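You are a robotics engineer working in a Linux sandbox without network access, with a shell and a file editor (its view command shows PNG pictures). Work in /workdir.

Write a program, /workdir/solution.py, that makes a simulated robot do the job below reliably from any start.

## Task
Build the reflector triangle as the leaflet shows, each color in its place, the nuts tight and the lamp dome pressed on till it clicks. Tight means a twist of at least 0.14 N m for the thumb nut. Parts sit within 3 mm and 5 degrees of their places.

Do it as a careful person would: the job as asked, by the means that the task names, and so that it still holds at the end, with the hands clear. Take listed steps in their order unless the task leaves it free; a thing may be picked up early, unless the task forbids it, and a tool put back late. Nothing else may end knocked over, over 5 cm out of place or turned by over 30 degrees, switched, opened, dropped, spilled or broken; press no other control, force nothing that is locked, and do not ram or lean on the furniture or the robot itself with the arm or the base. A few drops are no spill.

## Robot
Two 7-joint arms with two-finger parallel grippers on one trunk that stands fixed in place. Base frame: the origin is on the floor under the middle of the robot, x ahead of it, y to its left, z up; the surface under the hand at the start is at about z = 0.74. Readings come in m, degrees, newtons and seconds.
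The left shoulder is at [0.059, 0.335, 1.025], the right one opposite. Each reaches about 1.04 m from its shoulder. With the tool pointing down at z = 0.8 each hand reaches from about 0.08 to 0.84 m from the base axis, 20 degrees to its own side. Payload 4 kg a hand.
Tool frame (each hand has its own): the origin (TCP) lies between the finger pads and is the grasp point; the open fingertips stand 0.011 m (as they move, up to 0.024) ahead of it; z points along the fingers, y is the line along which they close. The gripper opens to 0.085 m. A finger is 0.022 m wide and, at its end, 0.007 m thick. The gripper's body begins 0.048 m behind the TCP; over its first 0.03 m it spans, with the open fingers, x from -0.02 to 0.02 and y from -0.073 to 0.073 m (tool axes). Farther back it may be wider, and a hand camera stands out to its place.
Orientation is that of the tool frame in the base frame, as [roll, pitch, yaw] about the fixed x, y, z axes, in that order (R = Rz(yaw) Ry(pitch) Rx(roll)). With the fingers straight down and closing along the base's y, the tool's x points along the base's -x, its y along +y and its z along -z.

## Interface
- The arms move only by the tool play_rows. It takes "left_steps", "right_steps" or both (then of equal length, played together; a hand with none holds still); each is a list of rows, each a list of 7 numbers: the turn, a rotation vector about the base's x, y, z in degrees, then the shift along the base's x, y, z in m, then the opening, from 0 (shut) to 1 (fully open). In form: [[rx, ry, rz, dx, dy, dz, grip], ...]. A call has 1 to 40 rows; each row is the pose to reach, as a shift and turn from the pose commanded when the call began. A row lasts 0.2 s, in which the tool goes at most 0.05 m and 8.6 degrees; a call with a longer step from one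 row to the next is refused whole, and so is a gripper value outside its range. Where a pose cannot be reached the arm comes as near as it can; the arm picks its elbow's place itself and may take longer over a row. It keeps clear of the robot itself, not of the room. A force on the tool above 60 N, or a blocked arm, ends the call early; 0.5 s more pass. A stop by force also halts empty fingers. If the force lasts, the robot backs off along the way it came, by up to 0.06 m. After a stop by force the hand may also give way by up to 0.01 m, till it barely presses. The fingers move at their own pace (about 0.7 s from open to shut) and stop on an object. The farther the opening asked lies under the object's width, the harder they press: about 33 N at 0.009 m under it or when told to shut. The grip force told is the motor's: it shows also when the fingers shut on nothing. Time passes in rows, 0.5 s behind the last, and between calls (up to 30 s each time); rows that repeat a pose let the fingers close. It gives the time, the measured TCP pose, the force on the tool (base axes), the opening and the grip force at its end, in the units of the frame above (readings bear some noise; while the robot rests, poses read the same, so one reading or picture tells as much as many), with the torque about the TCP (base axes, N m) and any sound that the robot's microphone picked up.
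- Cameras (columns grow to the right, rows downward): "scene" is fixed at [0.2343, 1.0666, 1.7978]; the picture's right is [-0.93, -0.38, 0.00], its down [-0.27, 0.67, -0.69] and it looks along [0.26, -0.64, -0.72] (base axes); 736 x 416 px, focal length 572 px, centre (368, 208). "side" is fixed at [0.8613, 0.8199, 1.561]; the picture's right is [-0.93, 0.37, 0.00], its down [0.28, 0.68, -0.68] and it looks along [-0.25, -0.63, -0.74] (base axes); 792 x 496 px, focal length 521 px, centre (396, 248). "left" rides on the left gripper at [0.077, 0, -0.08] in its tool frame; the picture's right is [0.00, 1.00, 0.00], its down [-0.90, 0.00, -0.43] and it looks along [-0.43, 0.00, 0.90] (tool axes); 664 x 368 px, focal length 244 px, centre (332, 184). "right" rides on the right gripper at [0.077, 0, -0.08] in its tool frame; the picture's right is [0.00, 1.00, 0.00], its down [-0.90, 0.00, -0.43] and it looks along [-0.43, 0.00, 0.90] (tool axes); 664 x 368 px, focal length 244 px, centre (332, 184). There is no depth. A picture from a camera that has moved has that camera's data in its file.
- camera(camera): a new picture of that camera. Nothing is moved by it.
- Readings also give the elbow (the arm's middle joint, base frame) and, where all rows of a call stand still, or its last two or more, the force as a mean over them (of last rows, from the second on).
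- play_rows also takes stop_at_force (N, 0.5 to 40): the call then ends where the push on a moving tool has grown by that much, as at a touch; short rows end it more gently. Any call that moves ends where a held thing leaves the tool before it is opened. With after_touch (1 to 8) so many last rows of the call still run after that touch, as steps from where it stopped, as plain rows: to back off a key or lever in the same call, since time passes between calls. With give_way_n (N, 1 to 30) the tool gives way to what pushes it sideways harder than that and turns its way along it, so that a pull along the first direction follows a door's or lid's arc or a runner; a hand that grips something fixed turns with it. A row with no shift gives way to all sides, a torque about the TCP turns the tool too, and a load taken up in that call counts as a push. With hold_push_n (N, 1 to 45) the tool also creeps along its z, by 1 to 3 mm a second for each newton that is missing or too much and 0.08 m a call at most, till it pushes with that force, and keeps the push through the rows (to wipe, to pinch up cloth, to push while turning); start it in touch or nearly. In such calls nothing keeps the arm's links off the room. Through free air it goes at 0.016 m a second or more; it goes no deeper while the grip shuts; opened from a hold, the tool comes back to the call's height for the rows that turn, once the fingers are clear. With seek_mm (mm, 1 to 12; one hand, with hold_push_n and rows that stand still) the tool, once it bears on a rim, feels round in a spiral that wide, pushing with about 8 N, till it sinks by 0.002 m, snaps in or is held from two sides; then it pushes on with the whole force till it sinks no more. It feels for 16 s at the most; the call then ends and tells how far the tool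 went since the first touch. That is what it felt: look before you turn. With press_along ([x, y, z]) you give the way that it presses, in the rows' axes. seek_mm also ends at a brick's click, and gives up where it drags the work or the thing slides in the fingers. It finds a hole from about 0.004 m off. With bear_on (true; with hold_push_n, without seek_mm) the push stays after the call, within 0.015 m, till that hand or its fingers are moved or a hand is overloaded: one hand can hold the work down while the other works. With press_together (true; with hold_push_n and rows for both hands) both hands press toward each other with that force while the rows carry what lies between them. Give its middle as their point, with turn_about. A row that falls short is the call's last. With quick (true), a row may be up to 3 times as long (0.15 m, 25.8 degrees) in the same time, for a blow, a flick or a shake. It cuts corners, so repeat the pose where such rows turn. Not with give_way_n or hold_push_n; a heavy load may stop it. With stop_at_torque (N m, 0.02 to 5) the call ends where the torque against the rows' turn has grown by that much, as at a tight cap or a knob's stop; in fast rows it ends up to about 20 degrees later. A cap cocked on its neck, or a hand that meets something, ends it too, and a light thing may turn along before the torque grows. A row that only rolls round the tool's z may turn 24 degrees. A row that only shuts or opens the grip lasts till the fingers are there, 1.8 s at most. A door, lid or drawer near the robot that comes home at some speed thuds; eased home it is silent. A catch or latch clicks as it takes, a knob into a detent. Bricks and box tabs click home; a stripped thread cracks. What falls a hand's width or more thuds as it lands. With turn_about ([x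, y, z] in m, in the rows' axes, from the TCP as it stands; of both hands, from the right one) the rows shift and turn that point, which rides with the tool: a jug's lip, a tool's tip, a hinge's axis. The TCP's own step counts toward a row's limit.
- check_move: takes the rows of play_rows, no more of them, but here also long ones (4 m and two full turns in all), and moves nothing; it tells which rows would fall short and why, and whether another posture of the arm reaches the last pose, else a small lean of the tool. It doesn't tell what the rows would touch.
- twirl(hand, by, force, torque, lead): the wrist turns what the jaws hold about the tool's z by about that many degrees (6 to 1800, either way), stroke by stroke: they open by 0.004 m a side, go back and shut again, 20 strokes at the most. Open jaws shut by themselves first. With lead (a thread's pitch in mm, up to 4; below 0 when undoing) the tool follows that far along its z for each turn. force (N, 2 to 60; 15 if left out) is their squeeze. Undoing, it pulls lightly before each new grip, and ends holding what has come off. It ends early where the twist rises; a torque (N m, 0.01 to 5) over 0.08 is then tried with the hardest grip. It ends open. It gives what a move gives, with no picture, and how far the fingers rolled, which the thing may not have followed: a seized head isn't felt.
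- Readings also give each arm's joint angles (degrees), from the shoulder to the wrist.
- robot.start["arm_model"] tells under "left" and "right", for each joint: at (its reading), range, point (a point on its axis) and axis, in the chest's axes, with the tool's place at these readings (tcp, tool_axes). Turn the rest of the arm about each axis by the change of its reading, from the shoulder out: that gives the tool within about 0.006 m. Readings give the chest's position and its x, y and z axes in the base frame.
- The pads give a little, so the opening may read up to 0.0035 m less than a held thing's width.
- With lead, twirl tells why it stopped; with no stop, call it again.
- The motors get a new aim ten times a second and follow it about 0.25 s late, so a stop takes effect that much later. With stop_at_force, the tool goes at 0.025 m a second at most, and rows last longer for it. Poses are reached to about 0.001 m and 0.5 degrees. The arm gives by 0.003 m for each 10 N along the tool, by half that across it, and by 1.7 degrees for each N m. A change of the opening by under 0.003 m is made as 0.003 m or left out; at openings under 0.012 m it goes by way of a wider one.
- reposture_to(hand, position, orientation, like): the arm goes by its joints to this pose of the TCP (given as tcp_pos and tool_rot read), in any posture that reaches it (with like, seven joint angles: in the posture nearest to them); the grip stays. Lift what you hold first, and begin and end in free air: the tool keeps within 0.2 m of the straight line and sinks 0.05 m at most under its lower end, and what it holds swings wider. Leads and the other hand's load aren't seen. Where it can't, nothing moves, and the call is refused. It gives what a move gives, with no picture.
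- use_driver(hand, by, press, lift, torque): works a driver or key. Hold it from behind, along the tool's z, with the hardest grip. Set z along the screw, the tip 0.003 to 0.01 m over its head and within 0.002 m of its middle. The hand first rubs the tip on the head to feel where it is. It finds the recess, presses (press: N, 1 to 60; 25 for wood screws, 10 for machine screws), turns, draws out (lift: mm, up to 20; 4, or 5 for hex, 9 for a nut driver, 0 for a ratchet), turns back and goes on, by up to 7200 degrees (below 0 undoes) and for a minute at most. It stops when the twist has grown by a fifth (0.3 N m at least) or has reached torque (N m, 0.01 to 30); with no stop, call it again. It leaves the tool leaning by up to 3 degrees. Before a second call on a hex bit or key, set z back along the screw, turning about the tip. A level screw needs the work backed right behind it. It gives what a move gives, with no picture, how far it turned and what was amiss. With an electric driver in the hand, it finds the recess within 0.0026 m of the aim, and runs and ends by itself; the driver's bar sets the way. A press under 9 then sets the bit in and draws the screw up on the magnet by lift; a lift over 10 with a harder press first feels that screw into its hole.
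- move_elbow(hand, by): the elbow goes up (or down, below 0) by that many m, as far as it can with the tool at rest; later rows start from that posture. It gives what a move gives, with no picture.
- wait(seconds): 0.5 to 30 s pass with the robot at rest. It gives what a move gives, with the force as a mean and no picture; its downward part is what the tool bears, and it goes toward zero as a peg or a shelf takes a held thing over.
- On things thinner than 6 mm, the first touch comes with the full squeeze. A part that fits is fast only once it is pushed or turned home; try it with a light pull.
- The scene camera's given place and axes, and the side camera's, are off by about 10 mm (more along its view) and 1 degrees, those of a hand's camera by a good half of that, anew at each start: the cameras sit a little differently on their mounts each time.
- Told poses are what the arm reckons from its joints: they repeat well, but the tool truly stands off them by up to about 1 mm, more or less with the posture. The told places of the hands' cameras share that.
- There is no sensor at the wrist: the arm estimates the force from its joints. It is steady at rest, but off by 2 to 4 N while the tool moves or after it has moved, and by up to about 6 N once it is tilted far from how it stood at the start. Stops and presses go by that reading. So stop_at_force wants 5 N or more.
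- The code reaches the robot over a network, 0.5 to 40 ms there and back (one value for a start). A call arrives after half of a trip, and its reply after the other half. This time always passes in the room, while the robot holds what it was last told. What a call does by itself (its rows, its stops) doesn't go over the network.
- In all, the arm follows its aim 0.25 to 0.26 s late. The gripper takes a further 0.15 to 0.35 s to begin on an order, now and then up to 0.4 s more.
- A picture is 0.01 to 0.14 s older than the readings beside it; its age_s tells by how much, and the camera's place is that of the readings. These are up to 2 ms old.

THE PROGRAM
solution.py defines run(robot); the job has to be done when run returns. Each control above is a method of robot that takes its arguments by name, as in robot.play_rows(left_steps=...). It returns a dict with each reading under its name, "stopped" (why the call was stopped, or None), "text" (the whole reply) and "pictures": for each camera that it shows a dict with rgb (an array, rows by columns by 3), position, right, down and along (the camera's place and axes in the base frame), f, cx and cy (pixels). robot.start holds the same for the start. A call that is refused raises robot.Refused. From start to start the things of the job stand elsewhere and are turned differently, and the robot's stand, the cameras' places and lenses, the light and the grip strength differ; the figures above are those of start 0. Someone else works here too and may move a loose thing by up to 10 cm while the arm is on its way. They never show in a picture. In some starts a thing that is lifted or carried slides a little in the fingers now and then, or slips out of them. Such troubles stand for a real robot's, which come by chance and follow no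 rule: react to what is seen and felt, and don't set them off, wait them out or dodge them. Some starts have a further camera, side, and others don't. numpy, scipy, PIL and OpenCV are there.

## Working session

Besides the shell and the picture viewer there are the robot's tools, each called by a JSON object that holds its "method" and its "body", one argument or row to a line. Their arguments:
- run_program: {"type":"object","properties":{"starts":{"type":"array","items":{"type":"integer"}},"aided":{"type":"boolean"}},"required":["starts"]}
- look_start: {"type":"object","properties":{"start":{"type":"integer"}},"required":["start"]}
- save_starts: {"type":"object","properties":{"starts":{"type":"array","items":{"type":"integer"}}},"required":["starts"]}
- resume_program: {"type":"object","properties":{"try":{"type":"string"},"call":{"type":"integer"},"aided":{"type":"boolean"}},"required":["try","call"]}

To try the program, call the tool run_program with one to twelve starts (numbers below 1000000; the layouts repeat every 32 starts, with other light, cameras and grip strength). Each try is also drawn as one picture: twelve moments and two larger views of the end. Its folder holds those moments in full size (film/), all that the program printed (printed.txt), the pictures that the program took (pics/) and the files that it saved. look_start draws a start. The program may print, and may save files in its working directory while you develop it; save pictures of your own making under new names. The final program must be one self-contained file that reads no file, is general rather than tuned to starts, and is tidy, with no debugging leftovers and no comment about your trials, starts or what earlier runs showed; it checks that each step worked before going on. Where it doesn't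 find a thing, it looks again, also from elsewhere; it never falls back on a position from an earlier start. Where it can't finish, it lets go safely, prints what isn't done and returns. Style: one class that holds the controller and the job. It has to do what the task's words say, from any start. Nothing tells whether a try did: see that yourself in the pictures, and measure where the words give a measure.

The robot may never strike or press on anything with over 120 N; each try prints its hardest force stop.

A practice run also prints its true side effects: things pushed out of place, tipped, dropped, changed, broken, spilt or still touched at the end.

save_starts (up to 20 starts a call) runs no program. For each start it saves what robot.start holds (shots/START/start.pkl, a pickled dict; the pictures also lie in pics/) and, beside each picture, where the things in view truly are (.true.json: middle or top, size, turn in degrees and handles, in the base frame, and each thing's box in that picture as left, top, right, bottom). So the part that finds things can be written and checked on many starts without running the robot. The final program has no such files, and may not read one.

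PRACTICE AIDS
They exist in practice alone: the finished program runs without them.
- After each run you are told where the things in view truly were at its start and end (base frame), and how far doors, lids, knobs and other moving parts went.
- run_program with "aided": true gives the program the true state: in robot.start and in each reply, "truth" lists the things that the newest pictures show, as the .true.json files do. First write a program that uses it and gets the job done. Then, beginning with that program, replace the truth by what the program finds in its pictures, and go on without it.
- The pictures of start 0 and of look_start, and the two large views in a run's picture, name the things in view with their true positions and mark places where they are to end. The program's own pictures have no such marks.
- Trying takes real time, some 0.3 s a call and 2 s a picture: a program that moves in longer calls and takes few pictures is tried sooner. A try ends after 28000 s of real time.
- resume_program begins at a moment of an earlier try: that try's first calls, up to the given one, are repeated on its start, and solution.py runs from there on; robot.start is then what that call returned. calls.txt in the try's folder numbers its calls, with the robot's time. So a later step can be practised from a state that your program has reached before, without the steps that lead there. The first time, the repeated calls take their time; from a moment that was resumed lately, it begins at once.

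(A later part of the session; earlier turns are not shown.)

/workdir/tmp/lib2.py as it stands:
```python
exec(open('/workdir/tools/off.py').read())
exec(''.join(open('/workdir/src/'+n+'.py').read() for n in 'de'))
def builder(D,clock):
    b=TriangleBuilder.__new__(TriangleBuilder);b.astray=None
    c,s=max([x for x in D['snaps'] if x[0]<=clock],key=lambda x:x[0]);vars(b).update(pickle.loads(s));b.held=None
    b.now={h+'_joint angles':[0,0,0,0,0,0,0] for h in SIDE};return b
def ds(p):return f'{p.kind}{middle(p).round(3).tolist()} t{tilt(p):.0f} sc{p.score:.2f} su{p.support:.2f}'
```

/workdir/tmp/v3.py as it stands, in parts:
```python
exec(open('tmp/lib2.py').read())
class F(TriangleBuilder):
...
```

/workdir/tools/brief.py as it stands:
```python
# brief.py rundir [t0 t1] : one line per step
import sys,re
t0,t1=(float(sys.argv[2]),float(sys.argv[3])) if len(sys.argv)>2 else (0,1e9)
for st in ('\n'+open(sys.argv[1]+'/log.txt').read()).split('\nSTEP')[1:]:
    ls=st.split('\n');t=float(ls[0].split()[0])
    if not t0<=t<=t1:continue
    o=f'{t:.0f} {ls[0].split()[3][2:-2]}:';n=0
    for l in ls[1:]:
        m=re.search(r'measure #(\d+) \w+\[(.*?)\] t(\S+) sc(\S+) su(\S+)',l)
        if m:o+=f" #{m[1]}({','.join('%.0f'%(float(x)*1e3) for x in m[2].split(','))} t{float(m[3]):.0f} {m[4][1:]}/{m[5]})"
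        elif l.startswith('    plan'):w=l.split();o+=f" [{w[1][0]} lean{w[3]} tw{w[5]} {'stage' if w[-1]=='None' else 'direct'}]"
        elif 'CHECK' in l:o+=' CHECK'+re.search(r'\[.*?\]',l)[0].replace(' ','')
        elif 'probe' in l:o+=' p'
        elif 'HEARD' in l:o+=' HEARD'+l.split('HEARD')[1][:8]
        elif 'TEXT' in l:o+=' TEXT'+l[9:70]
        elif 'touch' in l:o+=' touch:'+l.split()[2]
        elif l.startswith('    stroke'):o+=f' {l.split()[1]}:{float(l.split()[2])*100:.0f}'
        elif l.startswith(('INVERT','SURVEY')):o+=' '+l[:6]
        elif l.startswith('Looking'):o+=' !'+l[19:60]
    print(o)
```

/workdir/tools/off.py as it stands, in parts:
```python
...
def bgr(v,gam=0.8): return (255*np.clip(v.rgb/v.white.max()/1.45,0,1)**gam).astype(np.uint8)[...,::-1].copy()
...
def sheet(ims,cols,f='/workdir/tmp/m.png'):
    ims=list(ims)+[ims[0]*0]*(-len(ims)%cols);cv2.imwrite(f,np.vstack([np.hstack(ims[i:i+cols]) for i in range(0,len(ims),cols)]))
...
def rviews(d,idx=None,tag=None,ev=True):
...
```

{"method": "run_program", "body": {
  "starts": [168,171,172,173,174,175,178,179,180,181,182,184],
  "aided": true
}}

```text
start 168: the program ran to its end; ended at 1333 s after 867 calls; force stops 0; side effects: none; picture: runs/024_start168/film.png
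truly, at the start (base frame, m): back plate middle [0.606, 0.22, 0.764], turned -90.0 degrees; white round reflector middle [0.606, -0.026, 0.758], turned -44.0 degrees; red round reflector middle [0.502, 0.048, 0.758], turned -90.0 degrees; yellow round reflector middle [0.792, -0.095, 0.749], turned -66.0 degrees; red round reflector middle [0.53, -0.181, 0.758], turned 174.0 degrees; white round reflector middle [0.412, -0.12, 0.749], turned 111.0 degrees; red round reflector middle [0.787, -0.201, 0.749], turned -55.0 degrees; yellow round reflector middle [0.502, -0.019, 0.758], turned -90.0 degrees; red round reflector middle [0.572, 0.048, 0.758], turned -90.0 degrees; white round reflector middle [0.642, 0.048, 0.758], turned -90.0 degrees; red round reflector middle [0.502, -0.086, 0.758], turned -90.0 degrees; yellow round reflector middle [0.572, -0.086, 0.758], turned -90.0 degrees; red round reflector middle [0.654, -0.16, 0.758], turned -42.0 degrees; flasher unit middle [0.712, 0.355, 0.758], turned -90.0 degrees; orange face plate middle [0.501, 0.544, 0.762], turned 55.0 degrees; thumb nut middle [0.717, 0.01, 0.757], turned -90.0 degrees
truly, at the end (base frame, m): back plate middle [0.606, 0.22, 0.764], turned -90.0 degrees; white round reflector middle [0.518, 0.121, 0.763], turned -33.0 degrees; red round reflector middle [0.411, 0.145, 0.72], turned 41.0 degrees; yellow round reflector middle [0.792, -0.095, 0.749], turned -66.0 degrees; red round reflector middle [0.562, 0.295, 0.763], turned -96.0 degrees; white round reflector middle [0.519, 0.32, 0.763], turned 161.0 degrees; red round reflector middle [0.649, 0.196, 0.763], turned 25.0 degrees; yellow round reflector middle [0.502, -0.019, 0.758], turned -90.0 degrees; red round reflector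 middle [0.519, 0.271, 0.763], turned -61.0 degrees; white round reflector middle [0.692, 0.22, 0.763], turned 91.0 degrees; red round reflector middle [0.519, 0.17, 0.763], turned -90.0 degrees; yellow round reflector middle [0.572, -0.086, 0.758], turned -90.0 degrees; red round reflector middle [0.562, 0.145, 0.763], turned -33.0 degrees; flasher unit middle [0.712, 0.355, 0.758], turned -90.0 degrees; orange face plate middle [0.501, 0.544, 0.762], turned 55.0 degrees; thumb nut middle [0.717, 0.01, 0.757], turned -90.0 degrees
filled 8 fast 0 clock 1333.4 real 2233 ['140s DROP white', '178s DROP white', '232s the white part is not where it was seen', '284s the white part is not where it was seen', '379s DROP red', '431s the red part is not where it was seen', '567s the red part is not where it was seen', '616s the red part is not where it was seen', '681s the red part is not where it was seen', '731s the red part is not where it was seen', '812s the red part is not where it was seen', '889s the red part is not where it was seen', '912s the red part is not where it was seen', '990s the red part is not where it was seen', '1073s the red part is not where it was seen', '1096s the red part is not where it was seen', '1113s the left camera cannot get to [0.91 0.41 0.75]', '1190s the red part is not where it was seen', '1217s the red part is not where it was seen', '1240s the red part is not where it was seen', '1318s the red part is not where it was seen']

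start 171: the program ran to its end; ended at 1005 s after 749 calls; force stops 0; side effects: none; picture: runs/024_start171/film.png
truly, at the start (base frame, m): back plate middle [0.606, 0.17, 0.764], turned -90.0 degrees; white round reflector middle [0.572, -0.069, 0.758], turned -90.0 degrees; red round reflector middle [0.502, -0.002, 0.758], turned -90.0 degrees; yellow round reflector middle [0.766, -0.171, 0.758], turned -85.0 degrees; red round reflector middle [0.371, -0.164, 0.749], turned 144.0 degrees; white round reflector middle [0.552, -0.293, 0.749], turned -22.0 degrees; red round reflector middle [0.662, -0.111, 0.758], turned 93.0 degrees; yellow round reflector middle [0.502, -0.069, 0.758], turned -90.0 degrees; red round reflector middle [0.572, -0.002, 0.758], turned -90.0 degrees; white round reflector middle [0.633, 0.003, 0.758], turned -50.0 degrees; red round reflector middle [0.502, -0.136, 0.758], turned -90.0 degrees; yellow round reflector middle [0.572, -0.136, 0.758], turned -90.0 degrees; red round reflector middle [0.633, -0.187, 0.758], turned 139.0 degrees; flasher unit middle [0.712, 0.305, 0.758], turned -90.0 degrees; orange face plate middle [0.606, 0.44, 0.765], turned -90.0 degrees; thumb nut middle [0.712, -0.009, 0.757], turned 95.0 degrees
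truly, at the end (base frame, m): back plate middle [0.609, 0.176, 0.764], turned -90.0 degrees; white round reflector middle [0.696, 0.176, 0.763], turned -92.0 degrees; red round reflector middle [0.653, 0.151, 0.763], turned -80.0 degrees; yellow round reflector middle [0.609, 0.127, 0.763], turned -85.0 degrees; red round reflector middle [0.566, 0.102, 0.763], turned -136.0 degrees; white round reflector middle [0.522, 0.076, 0.763], turned 17.0 degrees; red round reflector middle [0.523, 0.226, 0.763], turned 83.0 degrees; yellow round reflector middle [0.523, 0.176, 0.763], turned -71.0 degrees; red round reflector middle [0.653, 0.201, 0.763], turned -80.0 degrees; white round reflector middle [0.523, 0.276, 0.763], turned -120.0 degrees; red round reflector middle [0.565, 0.251, 0.763], turned -90.0 degrees; yellow round reflector middle [0.61, 0.226, 0.763], turned 63.0 degrees; red round reflector middle [0.523, 0.126, 0.763], turned 92.0 degrees; flasher unit middle [0.58, 0.176, 0.763], turned -100.0 degrees; orange face plate middle [0.61, 0.176, 0.768], turned -90.0 degrees; thumb nut middle [0.556, 0.218, 0.777], turned 135.0 degrees
filled 18 fast 4 clock 1005.1 real 1536 ['176s DROP white', '280s DROP white', '350s DROP red', '565s DROP yellow', '597s DROP yellow', '916s DROP dome', '947s DROP dome']

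start 172: the program ran to its end; ended at 1036 s after 816 calls; force stops 0; side effects: none; picture: runs/024_start172/film.png
truly, at the start (base frame, m): back plate middle [0.656, 0.22, 0.764], turned -90.0 degrees; white round reflector middle [0.622, -0.019, 0.758], turned -90.0 degrees; red round reflector middle [0.552, 0.048, 0.758], turned -90.0 degrees; yellow round reflector middle [0.832, -0.167, 0.754], turned 17.0 degrees; red round reflector middle [0.427, -0.172, 0.749], turned -6.0 degrees; white round reflector middle [0.556, -0.189, 0.758], turned 36.0 degrees; red round reflector middle [0.674, -0.167, 0.758], turned -114.0 degrees; yellow round reflector middle [0.552, -0.019, 0.758], turned -90.0 degrees; red round reflector middle [0.623, 0.057, 0.758], turned -166.0 degrees; white round reflector middle [0.698, 0.039, 0.758], turned 96.0 degrees; red round reflector middle [0.552, -0.086, 0.758], turned -90.0 degrees; yellow round reflector middle [0.64, -0.087, 0.758], turned -109.0 degrees; red round reflector middle [0.758, -0.167, 0.758], turned -106.0 degrees; flasher unit middle [0.762, 0.355, 0.758], turned -90.0 degrees; orange face plate middle [0.571, 0.526, 0.765], turned 67.0 degrees; thumb nut middle [0.787, 0.032, 0.757], turned 92.0 degrees
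truly, at the end (base frame, m): back plate middle [0.656, 0.218, 0.764], turned -90.0 degrees; white round reflector middle [0.57, 0.319, 0.763], turned -60.0 degrees; red round reflector middle [0.57, 0.269, 0.763], turned -41.0 degrees; yellow round reflector middle [0.656, 0.168, 0.763], turned 37.0 degrees; red round reflector middle [0.612, 0.143, 0.763], turned 44.0 degrees; white round reflector middle [0.742, 0.219, 0.763], turned 76.0 degrees; red round reflector middle [0.699, 0.193, 0.763], turned -64.0 degrees; yellow round reflector middle [0.656, 0.268, 0.763], turned -40.0 degrees; red round reflector middle [0.569, 0.169, 0.763], turned -166.0 degrees; white round reflector middle [0.569, 0.119, 0.763], turned 96.0 degrees; red round reflector middle [0.613, 0.293, 0.763], turned -40.0 degrees; yellow round reflector middle [0.57, 0.219, 0.763], turned -100.0 degrees; red round reflector middle [0.699, 0.243, 0.763], turned -116.0 degrees; flasher unit middle [0.627, 0.219, 0.763], turned -104.0 degrees; orange face plate middle [0.613, 0.243, 0.768], turned 30.0 degrees; thumb nut middle [0.604, 0.26, 0.777], turned 68.0 degrees
filled 18 fast 4 clock 1036.4 real 1553 ['565s DROP flasher', '652s DROP nut', '713s DROP nut', '746s DROP nut', '868s DROP nut', '980s DROP dome']

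start 173: the program ran to its end; ended at 1014 s after 782 calls; force stops 0; side effects: none; picture: runs/024_start173/film.png
truly, at the start (base frame, m): back plate middle [0.606, 0.22, 0.764], turned -90.0 degrees; white round reflector middle [0.572, -0.019, 0.758], turned -90.0 degrees; red round reflector middle [0.502, 0.048, 0.758], turned -90.0 degrees; yellow round reflector middle [0.742, -0.134, 0.758], turned -151.0 degrees; red round reflector middle [0.513, -0.286, 0.749], turned 110.0 degrees; white round reflector middle [0.496, -0.195, 0.756], turned 148.0 degrees; red round reflector middle [0.675, -0.054, 0.758], turned 70.0 degrees; yellow round reflector middle [0.502, -0.019, 0.758], turned -90.0 degrees; red round reflector middle [0.572, 0.048, 0.758], turned -90.0 degrees; white round reflector middle [0.642, 0.048, 0.758], turned -90.0 degrees; red round reflector middle [0.502, -0.086, 0.758], turned -90.0 degrees; yellow round reflector middle [0.572, -0.086, 0.758], turned -90.0 degrees; red round reflector middle [0.778, -0.065, 0.754], turned -31.0 degrees; flasher unit middle [0.712, 0.355, 0.758], turned -90.0 degrees; orange face plate middle [0.606, 0.49, 0.765], turned -90.0 degrees; thumb nut middle [0.687, 0.02, 0.757], turned 92.0 degrees
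truly, at the end (base frame, m): back plate middle [0.607, 0.22, 0.764], turned -90.0 degrees; white round reflector middle [0.521, 0.319, 0.763], turned -60.0 degrees; red round reflector middle [0.564, 0.145, 0.763], turned -50.0 degrees; yellow round reflector middle [0.607, 0.17, 0.763], turned -169.0 degrees; red round reflector middle [0.65, 0.245, 0.763], turned 180.0 degrees; white round reflector middle [0.693, 0.22, 0.763], turned -141.0 degrees; red round reflector middle [0.52, 0.269, 0.763], turned 99.0 degrees; yellow round reflector middle [0.607, 0.269, 0.763], turned -60.0 degrees; red round reflector middle [0.563, 0.294, 0.763], turned -50.0 degrees; white round reflector middle [0.521, 0.12, 0.763], turned -90.0 degrees; red round reflector middle [0.521, 0.17, 0.763], turned -90.0 degrees; yellow round reflector middle [0.52, 0.219, 0.763], turned -60.0 degrees; red round reflector middle [0.651, 0.195, 0.763], turned 41.0 degrees; flasher unit middle [0.578, 0.22, 0.763], turned -100.0 degrees; orange face plate middle [0.607, 0.221, 0.768], turned -90.0 degrees; thumb nut middle [0.554, 0.261, 0.777], turned 82.0 degrees
filled 18 fast 4 clock 1013.6 real 1605 ['525s the yellow part is not where it was seen', '628s DROP face', '703s DROP nut', '737s DROP nut', '858s DROP dome', '956s DROP dome']

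start 174: the program ran to its end; ended at 1436 s after 1135 calls; force stops 0; side effects: none; picture: runs/024_start174/film.png
truly, at the start (base frame, m): back plate middle [0.606, 0.07, 0.764], turned -90.0 degrees; white round reflector middle [0.585, -0.183, 0.758], turned 17.0 degrees; red round reflector middle [0.502, -0.102, 0.758], turned -90.0 degrees; yellow round reflector middle [0.676, -0.362, 0.749], turned 89.0 degrees; red round reflector middle [0.559, -0.402, 0.749], turned 76.0 degrees; white round reflector middle [0.439, -0.341, 0.755], turned 39.0 degrees; red round reflector middle [0.658, -0.178, 0.758], turned 121.0 degrees; yellow round reflector middle [0.502, -0.169, 0.758], turned -90.0 degrees; red round reflector middle [0.572, -0.102, 0.758], turned -90.0 degrees; white round reflector middle [0.642, -0.102, 0.758], turned -90.0 degrees; red round reflector middle [0.502, -0.236, 0.758], turned -90.0 degrees; yellow round reflector middle [0.572, -0.236, 0.758], turned -90.0 degrees; red round reflector middle [0.68, -0.301, 0.758], turned 150.0 degrees; flasher unit middle [0.712, 0.205, 0.758], turned -90.0 degrees; orange face plate middle [0.606, 0.34, 0.765], turned -90.0 degrees; thumb nut middle [0.746, -0.144, 0.757], turned -7.0 degrees
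truly, at the end (base frame, m): back plate middle [0.607, 0.08, 0.764], turned -91.0 degrees; white round reflector middle [0.521, 0.181, 0.763], turned 58.0 degrees; red round reflector middle [0.564, 0.155, 0.763], turned -70.0 degrees; yellow round reflector middle [0.52, 0.081, 0.763], turned 129.0 degrees; red round reflector middle [0.563, 0.006, 0.763], turned 125.0 degrees; white round reflector middle [0.519, -0.019, 0.763], turned 54.0 degrees; red round reflector middle [0.65, 0.055, 0.763], turned 90.0 degrees; yellow round reflector middle [0.607, 0.13, 0.763], turned -100.0 degrees; red round reflector middle [0.651, 0.104, 0.763], turned -61.0 degrees; white round reflector middle [0.693, 0.079, 0.763], turned -143.0 degrees; red round reflector middle [0.52, 0.131, 0.763], turned -31.0 degrees; yellow round reflector middle [0.606, 0.03, 0.763], turned -51.0 degrees; red round reflector middle [0.519, 0.031, 0.763], turned 160.0 degrees; flasher unit middle [0.578, 0.08, 0.763], turned -110.0 degrees; orange face plate middle [0.607, 0.08, 0.768], turned -91.0 degrees; thumb nut middle [0.626, 0.08, 0.777], turned 73.0 degrees
filled 18 fast 4 clock 1435.8 real 2255 ['179s the white part is not where it was seen', '626s DROP face', '641s the left arm stopped: stopped in row 1 (left hand): the held thing left the tool; the', '779s DROP nut', '838s DROP dome', '867s DROP dome', '998s the dome part is not where it was seen', '1034s the dome part does not go in', '1088s the dome part is not where it was seen', '1113s it is not clear how the dome part lies', '1149s the dome part does not go in', '1204s the dome part is not where it was seen', '1228s it is not clear how the dome part lies', '1286s the dome part does not go in', '1350s it is not clear how the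 dome part lies']

start 175: the program ran to its end; ended at 1062 s after 812 calls; force stops 0; side effects: none; picture: runs/024_start175/film.png
truly, at the start (base frame, m): back plate middle [0.656, 0.12, 0.764], turned -90.0 degrees; white round reflector middle [0.634, -0.128, 0.758], turned -126.0 degrees; red round reflector middle [0.552, -0.052, 0.758], turned -90.0 degrees; yellow round reflector middle [0.815, -0.272, 0.758], turned -37.0 degrees; red round reflector middle [0.592, -0.236, 0.758], turned 1.0 degrees; white round reflector middle [0.636, -0.38, 0.749], turned -24.0 degrees; red round reflector middle [0.692, -0.119, 0.758], turned -90.0 degrees; yellow round reflector middle [0.552, -0.119, 0.758], turned -90.0 degrees; red round reflector middle [0.622, -0.052, 0.758], turned -90.0 degrees; white round reflector middle [0.702, -0.042, 0.758], turned 148.0 degrees; red round reflector middle [0.552, -0.186, 0.758], turned -90.0 degrees; yellow round reflector middle [0.622, -0.186, 0.758], turned -90.0 degrees; red round reflector middle [0.702, -0.279, 0.758], turned 6.0 degrees; flasher unit middle [0.762, 0.255, 0.758], turned -90.0 degrees; orange face plate middle [0.57, 0.432, 0.765], turned 73.0 degrees; thumb nut middle [0.758, -0.06, 0.757], turned -94.0 degrees
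truly, at the end (base frame, m): back plate middle [0.656, 0.122, 0.764], turned -89.0 degrees; white round reflector middle [0.743, 0.123, 0.763], turned -95.0 degrees; red round reflector middle [0.699, 0.147, 0.763], turned -50.0 degrees; yellow round reflector middle [0.569, 0.121, 0.763], turned 24.0 degrees; red round reflector middle [0.613, 0.047, 0.763], turned 3.0 degrees; white round reflector middle [0.57, 0.021, 0.763], turned 16.0 degrees; red round reflector middle [0.611, 0.196, 0.763], turned -98.0 degrees; yellow round reflector middle [0.657, 0.072, 0.763], turned -139.0 degrees; red round reflector middle [0.57, 0.071, 0.763], turned -78.0 degrees; white round reflector middle [0.568, 0.221, 0.763], turned 168.0 degrees; red round reflector middle [0.569, 0.171, 0.763], turned -47.0 degrees; yellow round reflector middle [0.656, 0.172, 0.763], turned -50.0 degrees; red round reflector middle [0.7, 0.097, 0.763], turned -14.0 degrees; orange face plate middle [0.612, 0.146, 0.768], turned 30.0 degrees; thumb nut middle [0.603, 0.163, 0.777], turned 68.0 degrees; thumb nut middle [0.604, 0.08, 0.777], turned -90.0 degrees
filled 18 fast 4 clock 1061.8 real 1611 ['441s the yellow part is not where it was seen', '561s DROP face', '577s the left arm stopped: stopped in row 6 (left hand): the held thing left the tool; the', '643s DROP nut', '673s DROP nut', '792s DROP dome', '824s DROP dome', '923s the dome part is not where it was seen', '971s the dome part is not where it was seen']

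start 178: the program ran to its end; ended at 2105 s after 1475 calls; force stops 0; side effects: none; picture: runs/024_start178/film.png
truly, at the start (base frame, m): back plate middle [0.656, 0.17, 0.764], turned -90.0 degrees; white round reflector middle [0.622, -0.069, 0.758], turned -90.0 degrees; red round reflector middle [0.552, -0.002, 0.758], turned -90.0 degrees; yellow round reflector middle [0.805, -0.246, 0.756], turned -99.0 degrees; red round reflector middle [0.489, -0.245, 0.755], turned -122.0 degrees; white round reflector middle [0.491, -0.172, 0.756], turned -167.0 degrees; red round reflector middle [0.68, -0.159, 0.758], turned -179.0 degrees; yellow round reflector middle [0.552, -0.069, 0.758], turned -90.0 degrees; red round reflector middle [0.622, -0.002, 0.758], turned -90.0 degrees; white round reflector middle [0.692, -0.002, 0.758], turned -90.0 degrees; red round reflector middle [0.552, -0.136, 0.758], turned -90.0 degrees; yellow round reflector middle [0.622, -0.136, 0.758], turned -90.0 degrees; red round reflector middle [0.713, -0.23, 0.758], turned -17.0 degrees; flasher unit middle [0.762, 0.305, 0.758], turned -90.0 degrees; orange face plate middle [0.656, 0.44, 0.765], turned -90.0 degrees; thumb nut middle [0.671, -0.054, 0.757], turned -180.0 degrees
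truly, at the end (base frame, m): back plate middle [0.654, 0.172, 0.764], turned -93.0 degrees; white round reflector middle [0.573, 0.276, 0.763], turned -29.0 degrees; red round reflector middle [0.571, 0.227, 0.763], turned -65.0 degrees; yellow round reflector middle [0.567, 0.176, 0.763], turned -69.0 degrees; red round reflector middle [0.606, 0.1, 0.763], turned -66.0 degrees; white round reflector middle [0.562, 0.077, 0.763], turned -153.0 degrees; red round reflector middle [0.698, 0.193, 0.763], turned 171.0 degrees; yellow round reflector middle [0.651, 0.122, 0.763], turned -57.0 degrees; red round reflector middle [0.616, 0.249, 0.763], turned -84.0 degrees; white round reflector middle [0.74, 0.166, 0.763], turned 80.0 degrees; red round reflector middle [0.565, 0.127, 0.763], turned -31.0 degrees; yellow round reflector middle [0.657, 0.222, 0.763], turned -66.0 degrees; red round reflector middle [0.696, 0.144, 0.763], turned -49.0 degrees; flasher unit middle [0.625, 0.173, 0.763], turned -101.0 degrees; orange face plate middle [0.654, 0.172, 0.768], turned -93.0 degrees; thumb nut middle [0.604, 0.216, 0.777], turned -174.0 degrees
filled 17 fast 3 clock 2105.3 real 3122 ['143s DROP white', '196s the white part is not where it was seen', '222s the white part is not where it was seen', '261s DROP white', '389s the white part is not where it was seen', '412s the white part is not where it was seen', '517s the white part is not where it was seen', '536s the white part is not where it was seen', '615s the white part is not where it was seen', '633s the white part is not where it was seen', '652s the white part is not where it was seen', '726s the white part is not where it was seen', '750s the white part is not where it was seen', '841s DROP red', '1113s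 DROP yellow', '1144s DROP yellow', '1187s the yellow part does not go in', '1423s DROP dome', '1452s DROP dome', '1535s the dome part is not where it was seen', '1584s the dome part is not where it was seen', '1634s the dome part is not where it was seen', '1684s the dome part is not where it was seen', '1733s the dome part is not where it was seen', '1784s the dome part is not where it was seen', '1849s the dome part is not where it was seen', '1893s the dome part is not where it was seen', '1942s the dome part is not where it was seen', '1987s the dome part does not go in', '2042s the dome part is not where it was seen', '2091s the dome part is not where it was seen']

start 179: the program ran to its end; ended at 1596 s after 1119 calls; force stops 0; side effects: none; picture: runs/024_start179/film.png
truly, at the start (base frame, m): back plate middle [0.656, 0.22, 0.764], turned -90.0 degrees; white round reflector middle [0.622, -0.019, 0.758], turned -90.0 degrees; red round reflector middle [0.552, 0.048, 0.758], turned -90.0 degrees; yellow round reflector middle [0.815, -0.119, 0.758], turned -57.0 degrees; red round reflector middle [0.479, -0.201, 0.749], turned 178.0 degrees; white round reflector middle [0.445, -0.118, 0.749], turned -3.0 degrees; red round reflector middle [0.814, -0.055, 0.758], turned -88.0 degrees; yellow round reflector middle [0.552, -0.019, 0.758], turned -90.0 degrees; red round reflector middle [0.622, 0.048, 0.758], turned -90.0 degrees; white round reflector middle [0.686, 0.022, 0.758], turned 125.0 degrees; red round reflector middle [0.552, -0.086, 0.758], turned -90.0 degrees; yellow round reflector middle [0.622, -0.086, 0.758], turned -90.0 degrees; red round reflector middle [0.691, -0.197, 0.756], turned 55.0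 degrees; flasher unit middle [0.71, 0.415, 0.758], turned -107.0 degrees; orange face plate middle [0.533, 0.494, 0.761], turned 87.0 degrees; thumb nut middle [0.761, -0.01, 0.757], turned -23.0 degrees
truly, at the end (base frame, m): back plate middle [0.66, 0.221, 0.764], turned -90.0 degrees; white round reflector middle [0.574, 0.321, 0.763], turned -60.0 degrees; red round reflector middle [0.573, 0.171, 0.763], turned -90.0 degrees; yellow round reflector middle [0.66, 0.17, 0.763], turned -36.0 degrees; red round reflector middle [0.616, 0.146, 0.763], turned -123.0 degrees; white round reflector middle [0.747, 0.22, 0.763], turned 40.0 degrees; red round reflector middle [0.703, 0.245, 0.763], turned -97.0 degrees; yellow round reflector middle [0.573, 0.221, 0.763], turned -70.0 degrees; red round reflector middle [0.617, 0.295, 0.763], turned -50.0 degrees; white round reflector middle [0.573, 0.121, 0.763], turned 125.0 degrees; red round reflector middle [0.574, 0.271, 0.763], turned -40.0 degrees; yellow round reflector middle [0.66, 0.27, 0.763], turned -30.0 degrees; red round reflector middle [0.703, 0.196, 0.763], turned 136.0 degrees; flasher unit middle [0.631, 0.221, 0.763], turned -127.0 degrees; orange face plate middle [0.615, 0.246, 0.768], turned 30.0 degrees; thumb nut middle [0.607, 0.179, 0.777], turned -43.0 degrees
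filled 16 fast 0 clock 1595.7 real 2274 ['218s the white part is not where it was seen', '240s the white part is not where it was seen', '722s DROP face', '798s DROP nut', '818s there is no room to grasp the nut part', '858s DROP nut', '966s the fingers did not close on the nut part', '998s the fingers did not close on the nut part', '1073s that nut part is fitted already', '1093s the nut part is not where it was seen', '1164s that nut part is fitted already', '1237s that nut part is fitted already', '1257s the nut part is not where it was seen', '1328s the nut part is not where it was seen', '1402s that nut part is fitted already', '1434s the nut part is not where it was seen', '1507s there is no room to grasp the nut part', '1581s that nut part is fitted already']

start 180: the program ran to its end; ended at 2212 s after 1586 calls; force stops 0; side effects: none; picture: runs/024_start180/film.png
truly, at the start (base frame, m): back plate middle [0.656, 0.17, 0.764], turned -90.0 degrees; white round reflector middle [0.657, -0.066, 0.758], turned 98.0 degrees; red round reflector middle [0.552, -0.002, 0.758], turned -90.0 degrees; yellow round reflector middle [0.692, -0.136, 0.758], turned -90.0 degrees; red round reflector middle [0.575, -0.208, 0.758], turned -114.0 degrees; white round reflector middle [0.603, -0.295, 0.749], turned -53.0 degrees; red round reflector middle [0.724, -0.235, 0.758], turned 32.0 degrees; yellow round reflector middle [0.552, -0.069, 0.758], turned -90.0 degrees; red round reflector middle [0.622, -0.002, 0.758], turned -90.0 degrees; white round reflector middle [0.692, -0.002, 0.758], turned -90.0 degrees; red round reflector middle [0.552, -0.136, 0.758], turned -90.0 degrees; yellow round reflector middle [0.636, -0.124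, 0.758], turned 19.0 degrees; red round reflector middle [0.749, -0.165, 0.758], turned 18.0 degrees; flasher unit middle [0.762, 0.305, 0.758], turned -90.0 degrees; orange face plate middle [0.656, 0.44, 0.765], turned -90.0 degrees; thumb nut middle [0.739, -0.051, 0.757], turned 9.0 degrees
truly, at the end (base frame, m): back plate middle [0.656, 0.173, 0.764], turned -90.0 degrees; white round reflector middle [0.57, 0.073, 0.763], turned 99.0 degrees; red round reflector middle [0.569, 0.222, 0.763], turned -98.0 degrees; yellow round reflector middle [0.57, 0.174, 0.763], turned -60.0 degrees; red round reflector middle [0.569, 0.123, 0.763], turned -133.0 degrees; white round reflector middle [0.569, 0.273, 0.763], turned 52.0 degrees; red round reflector middle [0.7, 0.199, 0.763], turned 123.0 degrees; yellow round reflector middle [0.655, 0.223, 0.763], turned -79.0 degrees; red round reflector middle [0.613, 0.248, 0.763], turned -90.0 degrees; white round reflector middle [0.742, 0.173, 0.763], turned 99.0 degrees; red round reflector middle [0.613, 0.099, 0.763], turned -40.0 degrees; yellow round reflector middle [0.656, 0.123, 0.763], turned 65.0 degrees; red round reflector middle [0.699, 0.148, 0.763], turned 19.0 degrees; flasher unit middle [0.627, 0.173, 0.763], turned -99.0 degrees; orange face plate middle [0.656, 0.172, 0.768], turned -90.0 degrees; thumb nut middle [0.603, 0.215, 0.777], turned -51.0 degrees
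filled 17 fast 3 clock 2211.8 real 3364 ['136s DROP white', '179s DROP white', '300s the white part is not where it was seen', '355s the white part is not where it was seen', '382s the white part is not where it was seen', '467s the white part is not where it was seen', '486s the white part is not where it was seen', '504s there is no room to grasp the white part', '577s the white part is not where it was seen', '666s DROP red', '903s DROP yellow', '967s DROP yellow', '1012s the yellow part is not where it was seen', '1059s the yellow part is not where it was seen', '1357s DROP dome', '1436s the dome part is not where it was seen', '1485s the dome part is not where it was seen', '1533s the dome part is not where it was seen', '1581s the dome part is not where it was seen', '1623s the dome part is not where it was seen', '1656s DROP dome', '1721s the dome part does not go in', '1780s the dome part is not where it was seen', '1833s the dome part is not where it was seen', '1882s the dome part is not where it was seen', '1932s the dome part does not go in', '1990s the dome part is not where it was seen', '2043s the dome part is not where it was seen', '2104s the dome part is not where it was seen', '2149s the dome part is not where it was seen', '2191s the dome part does not go in']

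start 181: the program ran to its end; ended at 1035 s after 789 calls; force stops 0; side effects: none; picture: runs/024_start181/film.png
truly, at the start (base frame, m): back plate middle [0.606, 0.12, 0.764], turned -90.0 degrees; white round reflector middle [0.572, -0.119, 0.758], turned -90.0 degrees; red round reflector middle [0.502, -0.052, 0.758], turned -90.0 degrees; yellow round reflector middle [0.648, -0.114, 0.758], turned -142.0 degrees; red round reflector middle [0.484, -0.281, 0.758], turned 160.0 degrees; white round reflector middle [0.394, -0.296, 0.749], turned -128.0 degrees; red round reflector middle [0.781, -0.256, 0.754], turned 28.0 degrees; yellow round reflector middle [0.502, -0.119, 0.758], turned -90.0 degrees; red round reflector middle [0.572, -0.052, 0.758], turned -90.0 degrees; white round reflector middle [0.642, -0.052, 0.758], turned -90.0 degrees; red round reflector middle [0.502, -0.186, 0.758], turned -90.0 degrees; yellow round reflector middle [0.572, -0.186, 0.758], turned -90.0 degrees; red round reflector middle [0.667, -0.276, 0.758], turned -28.0 degrees; flasher unit middle [0.673, 0.342, 0.758], turned 11.0 degrees; orange face plate middle [0.519, 0.395, 0.765], turned -90.0 degrees; thumb nut middle [0.747, -0.059, 0.757], turned 37.0 degrees
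truly, at the end (base frame, m): back plate middle [0.607, 0.12, 0.764], turned -90.0 degrees; white round reflector middle [0.521, 0.02, 0.763], turned -148.0 degrees; red round reflector middle [0.564, 0.046, 0.763], turned -50.0 degrees; yellow round reflector middle [0.52, 0.12, 0.763], turned -152.0 degrees; red round reflector middle [0.52, 0.17, 0.763], turned -170.0 degrees; white round reflector middle [0.693, 0.121, 0.763], turned -11.0 degrees; red round reflector middle [0.65, 0.145, 0.763], turned 147.0 degrees; yellow round reflector middle [0.606, 0.071, 0.763], turned -70.0 degrees; red round reflector middle [0.52, 0.07, 0.763], turned -80.0 degrees; white round reflector middle [0.52, 0.22, 0.763], turned -69.0 degrees; red round reflector middle [0.563, 0.195, 0.763], turned -60.0 degrees; yellow round reflector middle [0.606, 0.17, 0.763], turned -60.0 degrees; red round reflector middle [0.65, 0.096, 0.763], turned -47.0 degrees; flasher unit middle [0.578, 0.12, 0.763], turned -8.0 degrees; orange face plate middle [0.607, 0.12, 0.768], turned -90.0 degrees; thumb nut middle [0.626, 0.12, 0.777], turned -70.0 degrees
filled 18 fast 4 clock 1035.0 real 1566 ['142s the left arm stopped: stopped in row 14 (left hand): the held thing left the tool; th', '560s DROP flasher', '655s DROP nut', '691s DROP nut', '787s DROP nut', '880s DROP nut', '938s DROP dome']

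start 182: the program ran to its end; ended at 1724 s after 1321 calls; force stops 0; side effects: none; picture: runs/024_start182/film.png
truly, at the start (base frame, m): back plate middle [0.606, 0.27, 0.764], turned -90.0 degrees; white round reflector middle [0.586, 0.025, 0.758], turned -49.0 degrees; red round reflector middle [0.502, 0.098, 0.758], turned -90.0 degrees; yellow round reflector middle [0.786, -0.131, 0.749], turned -107.0 degrees; red round reflector middle [0.568, -0.237, 0.749], turned -62.0 degrees; white round reflector middle [0.533, -0.139, 0.758], turned -13.0 degrees; red round reflector middle [0.693, -0.003, 0.758], turned -93.0 degrees; yellow round reflector middle [0.502, 0.031, 0.758], turned -90.0 degrees; red round reflector middle [0.572, 0.098, 0.758], turned -90.0 degrees; white round reflector middle [0.642, 0.098, 0.758], turned -90.0 degrees; red round reflector middle [0.502, -0.036, 0.758], turned -90.0 degrees; yellow round reflector middle [0.572, -0.036, 0.758], turned -90.0 degrees; red round reflector middle [0.681, -0.127, 0.758], turned -160.0 degrees; flasher unit middle [0.712, 0.405, 0.758], turned -90.0 degrees; orange face plate middle [0.606, 0.54, 0.765], turned -90.0 degrees; thumb nut middle [0.751, 0.06, 0.757], turned 7.0 degrees
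truly, at the end (base frame, m): back plate middle [0.607, 0.268, 0.764], turned -90.0 degrees; white round reflector middle [0.52, 0.168, 0.763], turned -39.0 degrees; red round reflector middle [0.65, 0.293, 0.763], turned -39.0 degrees; yellow round reflector middle [0.607, 0.218, 0.763], turned -53.0 degrees; red round reflector middle [0.65, 0.244, 0.763], turned -21.0 degrees; white round reflector middle [0.693, 0.268, 0.763], turned 47.0 degrees; red round reflector middle [0.52, 0.218, 0.763], turned -103.0 degrees; yellow round reflector middle [0.607, 0.318, 0.763], turned -60.0 degrees; red round reflector middle [0.564, 0.343, 0.763], turned -29.0 degrees; white round reflector middle [0.52, 0.369, 0.763], turned -62.0 degrees; red round reflector middle [0.52, 0.318, 0.763], turned -51.0 degrees; yellow round reflector middle [0.521, 0.268, 0.763], turned -60.0 degrees; red round reflector middle [0.564, 0.193, 0.763], turned -160.0 degrees; flasher unit middle [0.578, 0.268, 0.763], turned -101.0 degrees; orange face plate middle [0.608, 0.269, 0.768], turned -90.0 degrees; thumb nut middle [0.554, 0.226, 0.777], turned -44.0 degrees
filled 18 fast 4 clock 1724.3 real 2689 ['138s DROP white', '204s DROP white', '305s DROP red', '495s the left arm stopped: stopped in row 4 (left hand): the held thing left the tool; the', '618s DROP yellow', '657s DROP yellow', '855s DROP dome', '883s DROP dome', '968s the dome part is not where it was seen', '1014s the dome part is not where it was seen', '1033s the dome part is not where it was seen', '1069s the dome part does not go in', '1119s the dome part is not where it was seen', '1174s the dome part does not go in', '1224s the dome part is not where it was seen', '1269s the dome part is not where it was seen', '1307s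 the dome part does not go in', '1350s the dome part does not go in', '1394s the dome part does not go in', '1445s the dome part is not where it was seen', '1495s the dome part is not where it was seen', '1544s the dome part is not where it was seen', '1595s the dome part is not where it was seen', '1640s the dome part is not where it was seen']

start 184: the program ran to its end; ended at 906 s after 681 calls; force stops 0; side effects: none; picture: runs/024_start184/film.png
truly, at the start (base frame, m): back plate middle [0.606, 0.17, 0.764], turned -90.0 degrees; white round reflector middle [0.572, -0.069, 0.758], turned -90.0 degrees; red round reflector middle [0.502, -0.002, 0.758], turned -90.0 degrees; yellow round reflector middle [0.786, -0.199, 0.749], turned -166.0 degrees; red round reflector middle [0.492, -0.212, 0.758], turned -163.0 degrees; white round reflector middle [0.382, -0.174, 0.749], turned -109.0 degrees; red round reflector middle [0.649, -0.224, 0.758], turned -46.0 degrees; yellow round reflector middle [0.502, -0.069, 0.758], turned -90.0 degrees; red round reflector middle [0.572, -0.002, 0.758], turned -90.0 degrees; white round reflector middle [0.642, -0.002, 0.758], turned -90.0 degrees; red round reflector middle [0.502, -0.136, 0.758], turned -90.0 degrees; yellow round reflector middle [0.598, -0.131, 0.758], turned 136.0 degrees; red round reflector middle [0.672, -0.132, 0.758], turned 165.0 degrees; flasher unit middle [0.712, 0.305, 0.758], turned -90.0 degrees; orange face plate middle [0.606, 0.44, 0.765], turned -90.0 degrees; thumb nut middle [0.728, -0.056, 0.757], turned -12.0 degrees
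truly, at the end (base frame, m): back plate middle [0.606, 0.168, 0.764], turned -90.0 degrees; white round reflector middle [0.52, 0.069, 0.763], turned -80.0 degrees; red round reflector middle [0.65, 0.193, 0.763], turned -49.0 degrees; yellow round reflector middle [0.52, 0.168, 0.763], turned -126.0 degrees; red round reflector middle [0.52, 0.118, 0.763], turned -163.0 degrees; white round reflector middle [0.693, 0.168, 0.763], turned -39.0 degrees; red round reflector middle [0.65, 0.144, 0.763], turned -146.0 degrees; yellow round reflector middle [0.606, 0.118, 0.763], turned -70.0 degrees; red round reflector middle [0.563, 0.093, 0.763], turned -63.0 degrees; white round reflector middle [0.52, 0.268, 0.763], turned -70.0 degrees; red round reflector middle [0.563, 0.243, 0.763], turned -40.0 degrees; yellow round reflector middle [0.606, 0.218, 0.763], turned 126.0 degrees; red round reflector middle [0.52, 0.218, 0.763], turned 175.0 degrees; flasher unit middle [0.578, 0.169, 0.763], turned -110.0 degrees; orange face plate middle [0.607, 0.167, 0.768], turned -90.0 degrees; thumb nut middle [0.553, 0.21, 0.777], turned -72.0 degrees
filled 15 fast 0 clock 906.1 real 1347 ['487s DROP flasher', '597s DROP nut', '626s DROP nut', '647s there is no room to grasp the nut part', '667s there is no room to grasp the nut part', '704s DROP nut', '738s DROP nut', '760s there is no room to grasp the nut part', '780s there is no room to grasp the nut part', '814s the fingers did not close on the nut part', '845s the fingers did not close on the nut part', '869s there is no room to grasp the nut part', '889s there is no room to grasp the nut part']
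```

```bash
cd /workdir
for s in 178 180 182 174; do echo == $s; python3 tools/brief.py runs/024_start$s | grep " dome" | head -11 | cut -c1-210; done
```

```text
== 178
1397 dome:
1397 dome:
1397 dome:
1397 dome: #229(766,46,749 t0 .85/0.94) [l lean10 tw152 direct] #230(767,46,749 t0 .83/0.90) TEXTDROP dome 0 9 ! dome.
1432 dome: #234(756,58,749 t0 .82/0.89) [l lean10 tw162 direct] #235(756,58,749 t0 .86/0.85) TEXTDROP dome 5 8 ! dome.
1461 dome: #239(636,162,785 t180 .47/0.69) [r lean135 tw319 stage] touch:put_down
1496 dome: #241(708,34,771 t180 .78/0.79) [l lean135 tw76 stage] touch:put_down
1527 dome: #243(721,36,783 t115 0.58/0.41) !dome part is not where it was seen.
1544 dome: #247(744,73,772 t180 .81/0.88) [l lean135 tw72 stage] touch:put_down
1576 dome: #249(752,71,779 t79 0.33/0.48) !dome part is not where it was seen.
1593 dome: #253(772,69,771 t180 .87/0.86) [l lean135 tw61 stage] touch:put_down
== 180
1332 dome:
1332 dome:
1332 dome:
1332 dome: #208(765,45,750 t0 .88/0.94) [l lean10 tw152 direct] #209(765,45,750 t0 .89/0.91) TEXTDROP dome 2 9 ! dome.
1366 dome: #213(705,97,771 t162 .85/0.92) [l lean124 tw43 stage] touch:put_down
1396 dome: #215(692,34,772 t180 .87/0.82) [l lean135 tw76 stage] touch:put_down
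1428 dome: #217(675,32,816 t77 0.53/0.49) !dome part is not where it was seen.
1445 dome: #221(744,67,772 t180 .84/0.88) [l lean135 tw72 stage] touch:put_down
1477 dome: #223(738,60,778 t37 0.58/0.40) !dome part is not where it was seen.
1494 dome: #227(763,84,772 t180 .79/0.86) [l lean135 tw70 stage] touch:put_down
1526 dome: #229(751,79,781 t77 0.43/0.44) !dome part is not where it was seen.
== 182
838 dome:
838 dome:
838 dome:
838 dome: #141(716,145,750 t0 .85/0.86) [l lean0 tw146 direct] #142(716,145,750 t0 .79/0.86) TEXTDROP dome 0 9 ! dome.
864 dome: #146(680,172,750 t0 .81/0.84) [l lean0 tw135 direct] #147(681,172,750 t0 .81/0.82) TEXTDROP dome 0 7 ! dome.
892 dome: #151(653,197,771 t163 .80/0.89) [l lean125 tw288 stage] touch:put_down
920 dome: #153(671,122,768 t60 .66/0.79) [l lean0 tw117 direct] #154(670,123,758 t0 .74/0.86) [l lean0 tw49 direct] #155(669,123,771 t180 .77/0.76) [l lean135 tw50 stage] touch:put_down
961 dome: #157(651,131,777 t115 0.56/0.38) !dome part is not where it was seen.
978 dome: #161(679,182,771 t180 .56/0.80) [l lean135 tw95 stage] touch:put_down
1007 dome: #163(694,149,750 t0 0.54/0.43) !dome part is not where it was seen.
1024 dome: #167(710,182,771 t180 .54/0.77) !dome part is not where it was seen.
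== 174
821 dome:
821 dome:
821 dome:
821 dome: #130(717,-56,748 t0 .94/0.93) [l lean10 tw171 direct] #131(717,-56,748 t0 .92/0.89) TEXTDROP dome 0 9 ! dome.
848 dome: #135(689,-34,748 t0 .88/0.88) [l lean10 tw170 direct] #136(689,-34,748 t0 .93/0.85) TEXTDROP dome 2 8 ! dome.
876 dome: SURVEY #150(640,-3,772 t158 .74/0.88) [l lean120 tw316 stage] touch:put_down
958 dome: #152(644,-74,770 t180 .78/0.78) [l lean135 tw76 stage] touch:put_down
990 dome: #154(672,-55,801 t64 0.50/0.48) !dome part is not where it was seen.
1007 dome: #158(706,-63,759 t0 .64/0.77) [l lean10 tw212 direct] #159(707,-62,759 t0 .73/0.61) CHECK[0.7,-0.1,-1.0] touch:steer p CHECK[0.1,-0.1,-0.9] touch:steer p !dome part does not go in. touch:put_down
1048 dome: #165(651,-43,771 t180 .80/0.80) [l lean135 tw84 stage] touch:put_down
1080 dome: #167(665,-67,781 t180 0.62/0.42) !dome part is not where it was seen.
```

```bash
cd /workdir && awk '/^STEP 149[0-9]/,/^STEP 1544/' runs/024_start178/log.txt | cut -c1-200; cat > tmp/v4.py <<'EOF'
exec(open('tmp/lib2.py').read())
ims=[]
for d,idx in (('178',(241,242,243,244)),('180',(215,216,217,218))):
    V,D=rviews('runs/024_start'+d,idx,ev=False)
    for v in V:
        im=cv2.resize(bgr(v),None,fx=0.58,fy=0.58,interpolation=cv2.INTER_AREA);cv2.putText(im,f'{d} #{v.i} {v.clock}',(2,11),0,0.4,(255,255,0),1);ims.append(im)
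sheet(ims,4)
EOF
python3 tmp/v4.py
```

```text
STEP 1496.3 real 2222 ['dome'] 1 loose d10 w3 w3 w3
  look #240 fit_part/pick_up/inspect left 1504.3 [0.6759 0.0981 0.8837] q [11, 59, -30, 45, 26, 80, 84]
  look #241 fit_part/pick_up/inspect left 1508.0 [0.7268 0.0376 0.8481] q [17, 67, -30, 34, 28, 76, 87]
    measure #241 dome[0.7077, 0.0339, 0.7709] t180.0 sc0.78 su0.79 moved [1.7, 0.2, 0.5] [0.85, 0.62]
    plan left lean 135 twist 76 open 0.0628 h 5.7 None
    hold [-5.5, 0.1, 11.9] w 0.0488 36.5
    touch in put_down [0.687  0.0183 0.7857] [2.8, -1.8, 2.5]
STEP 1527.2 real 2272 ['dome'] 1 loose d10 w3 w3 w3
  look #242 fit_part/pick_up/inspect left 1531.6 [ 0.6449 -0.0032  0.8844] q [30, 59, 2, 39, -2, 82, -123]
  look #243 fit_part/pick_up/inspect left 1534.8 [0.7175 0.0255 0.8718] q [25, 63, 2, 33, -2, 77, -114]
    measure #243 dome[0.7211, 0.0364, 0.7829] t115.0 sc-0.58 su0.41 moved [25.8, 11.3, 4.7] [-0.57, -0.59]
Looking again: the dome part is not where it was seen.
RECOVER 1534.8
  look #244 recover/recover left 1540.2 [ 0.7047 -0.0068  0.8709] q [28, 64, 2, 32, -2, 77, -117]
  look #245 recover/find_plate left 1544.0 [0.6296 0.1353 0.8894] q [20, 47, 2, 64, -1, 68, -118]
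    fit[track_plate] #245 fitted face[0.6249, 0.1681, 0.7632] t0.0 sc0.00 su1.00 moved [0.7, -0.3, 0.1] yaw -3.39
STEP 1544.0 real 2293 ['dome'] 1 loose d3 d8 w3 w3 w3
```

View /workdir/tmp/m.png

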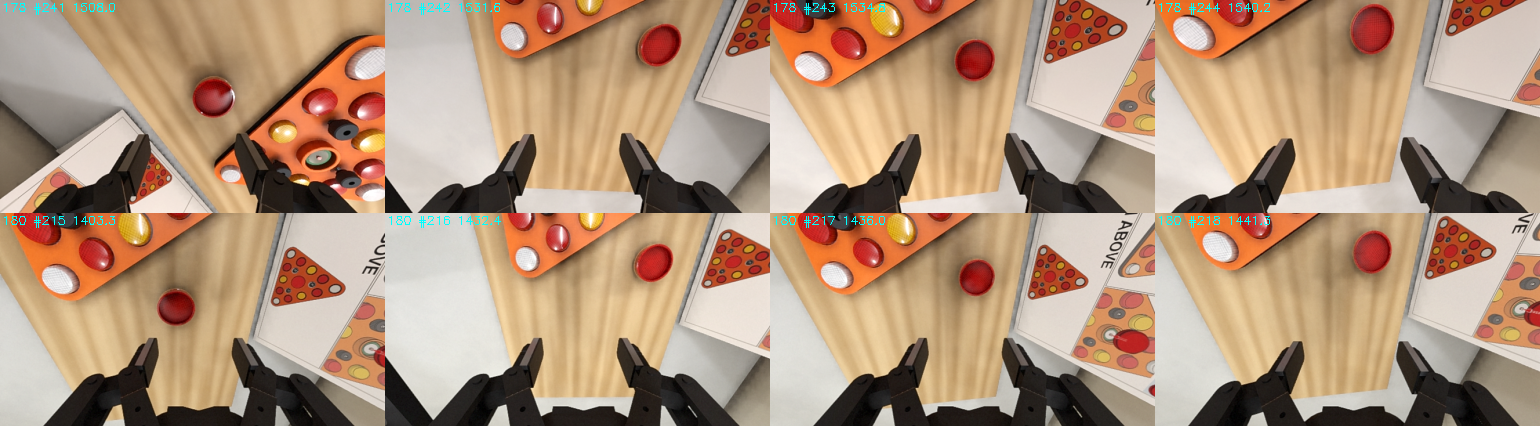

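```bash
cd /workdir; python3 - <<'EOF'
import glob,re
for f in sorted(glob.glob('runs/02[0-4]_*/log.txt')):
    L=open(f).read().split('\n');out=[]
    for i,l in enumerate(L):
        if l.startswith('STEP'):k=re.search(r"\[(.*?)\]",l).group(1)
        m=re.match(r'\s+plan (\w+) lean (\d+)',l)
        if m and int(m.group(2))>=120 and 'hold' in L[i+1]:
            t=re.search(r'touch in put_down \[(.*?)\] (.*)',L[i+2])
            out.append(f"{k[1]}{m.group(1)[0]}{m.group(2)}:{t and t.group(1).split()[2][2:]}")
    if out:print(f[5:-8],' '.join(out))
EOF
grep -n -A3 "^[0-9]* *152[0-9]\.[0-9]" runs/024_start178/calls.txt | cut -c1-220 | head -12
```

```text
024_start168 wl135:7754 rl135:776 rl135:7754 rl135:7761
024_start172 nl155:778 nl135:7798
024_start173 dl127:7849 dl135:7862
024_start174 dl120:7852 dl135:7859 dl135:7859 dl135:7855 dl135:7851 dl135:7889
024_start175 dl135:7861 dl135:786 dl135:7859
024_start178 wl135:7761 wl135:None wl135:7765 wl135:7763 dr135:7856 dl135:7857 dl135:7853 dl135:7857 dl135:7855 dl135:7858 dl135:7856 dl135:7862 dl135:7856 dl135:7857 dl135:7879 dl135:7858
024_start180 wr135:7767 wl135:776 wl135:7756 yl135:None yl135:None yl142:None yl135:7848 dl124:7847 dl135:785 dl135:7844 dl135:7852 dl135:7848 dl135:7839 dl135:7843 dl135:7839 dl135:7842 dl135:7842 dl135:784 dl135:7837 dl135:7845
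024_start181 nl135:7805
024_start182 dl125:7849 dl135:7855 dl135:7857 dl135:7856 dl135:7857 dl135:7858 dl135:7853 dl135:7859 dl135:7859 dl135:7861 dl135:7862 dl135:7852
1079:1079 1521.2 s play_rows
1080:1080 1522.6 s play_rows
1081:1081 1523.7 s play_rows
1082:1082 1524.8 s play_rows
1083:1083 1525.9 s play_rows
1084:1084 1527.2 s play_rows
1085-1085 1530.6 s play_rows
1086-1086 1531.6 s wait
1087-1087 1531.6 s camera
```

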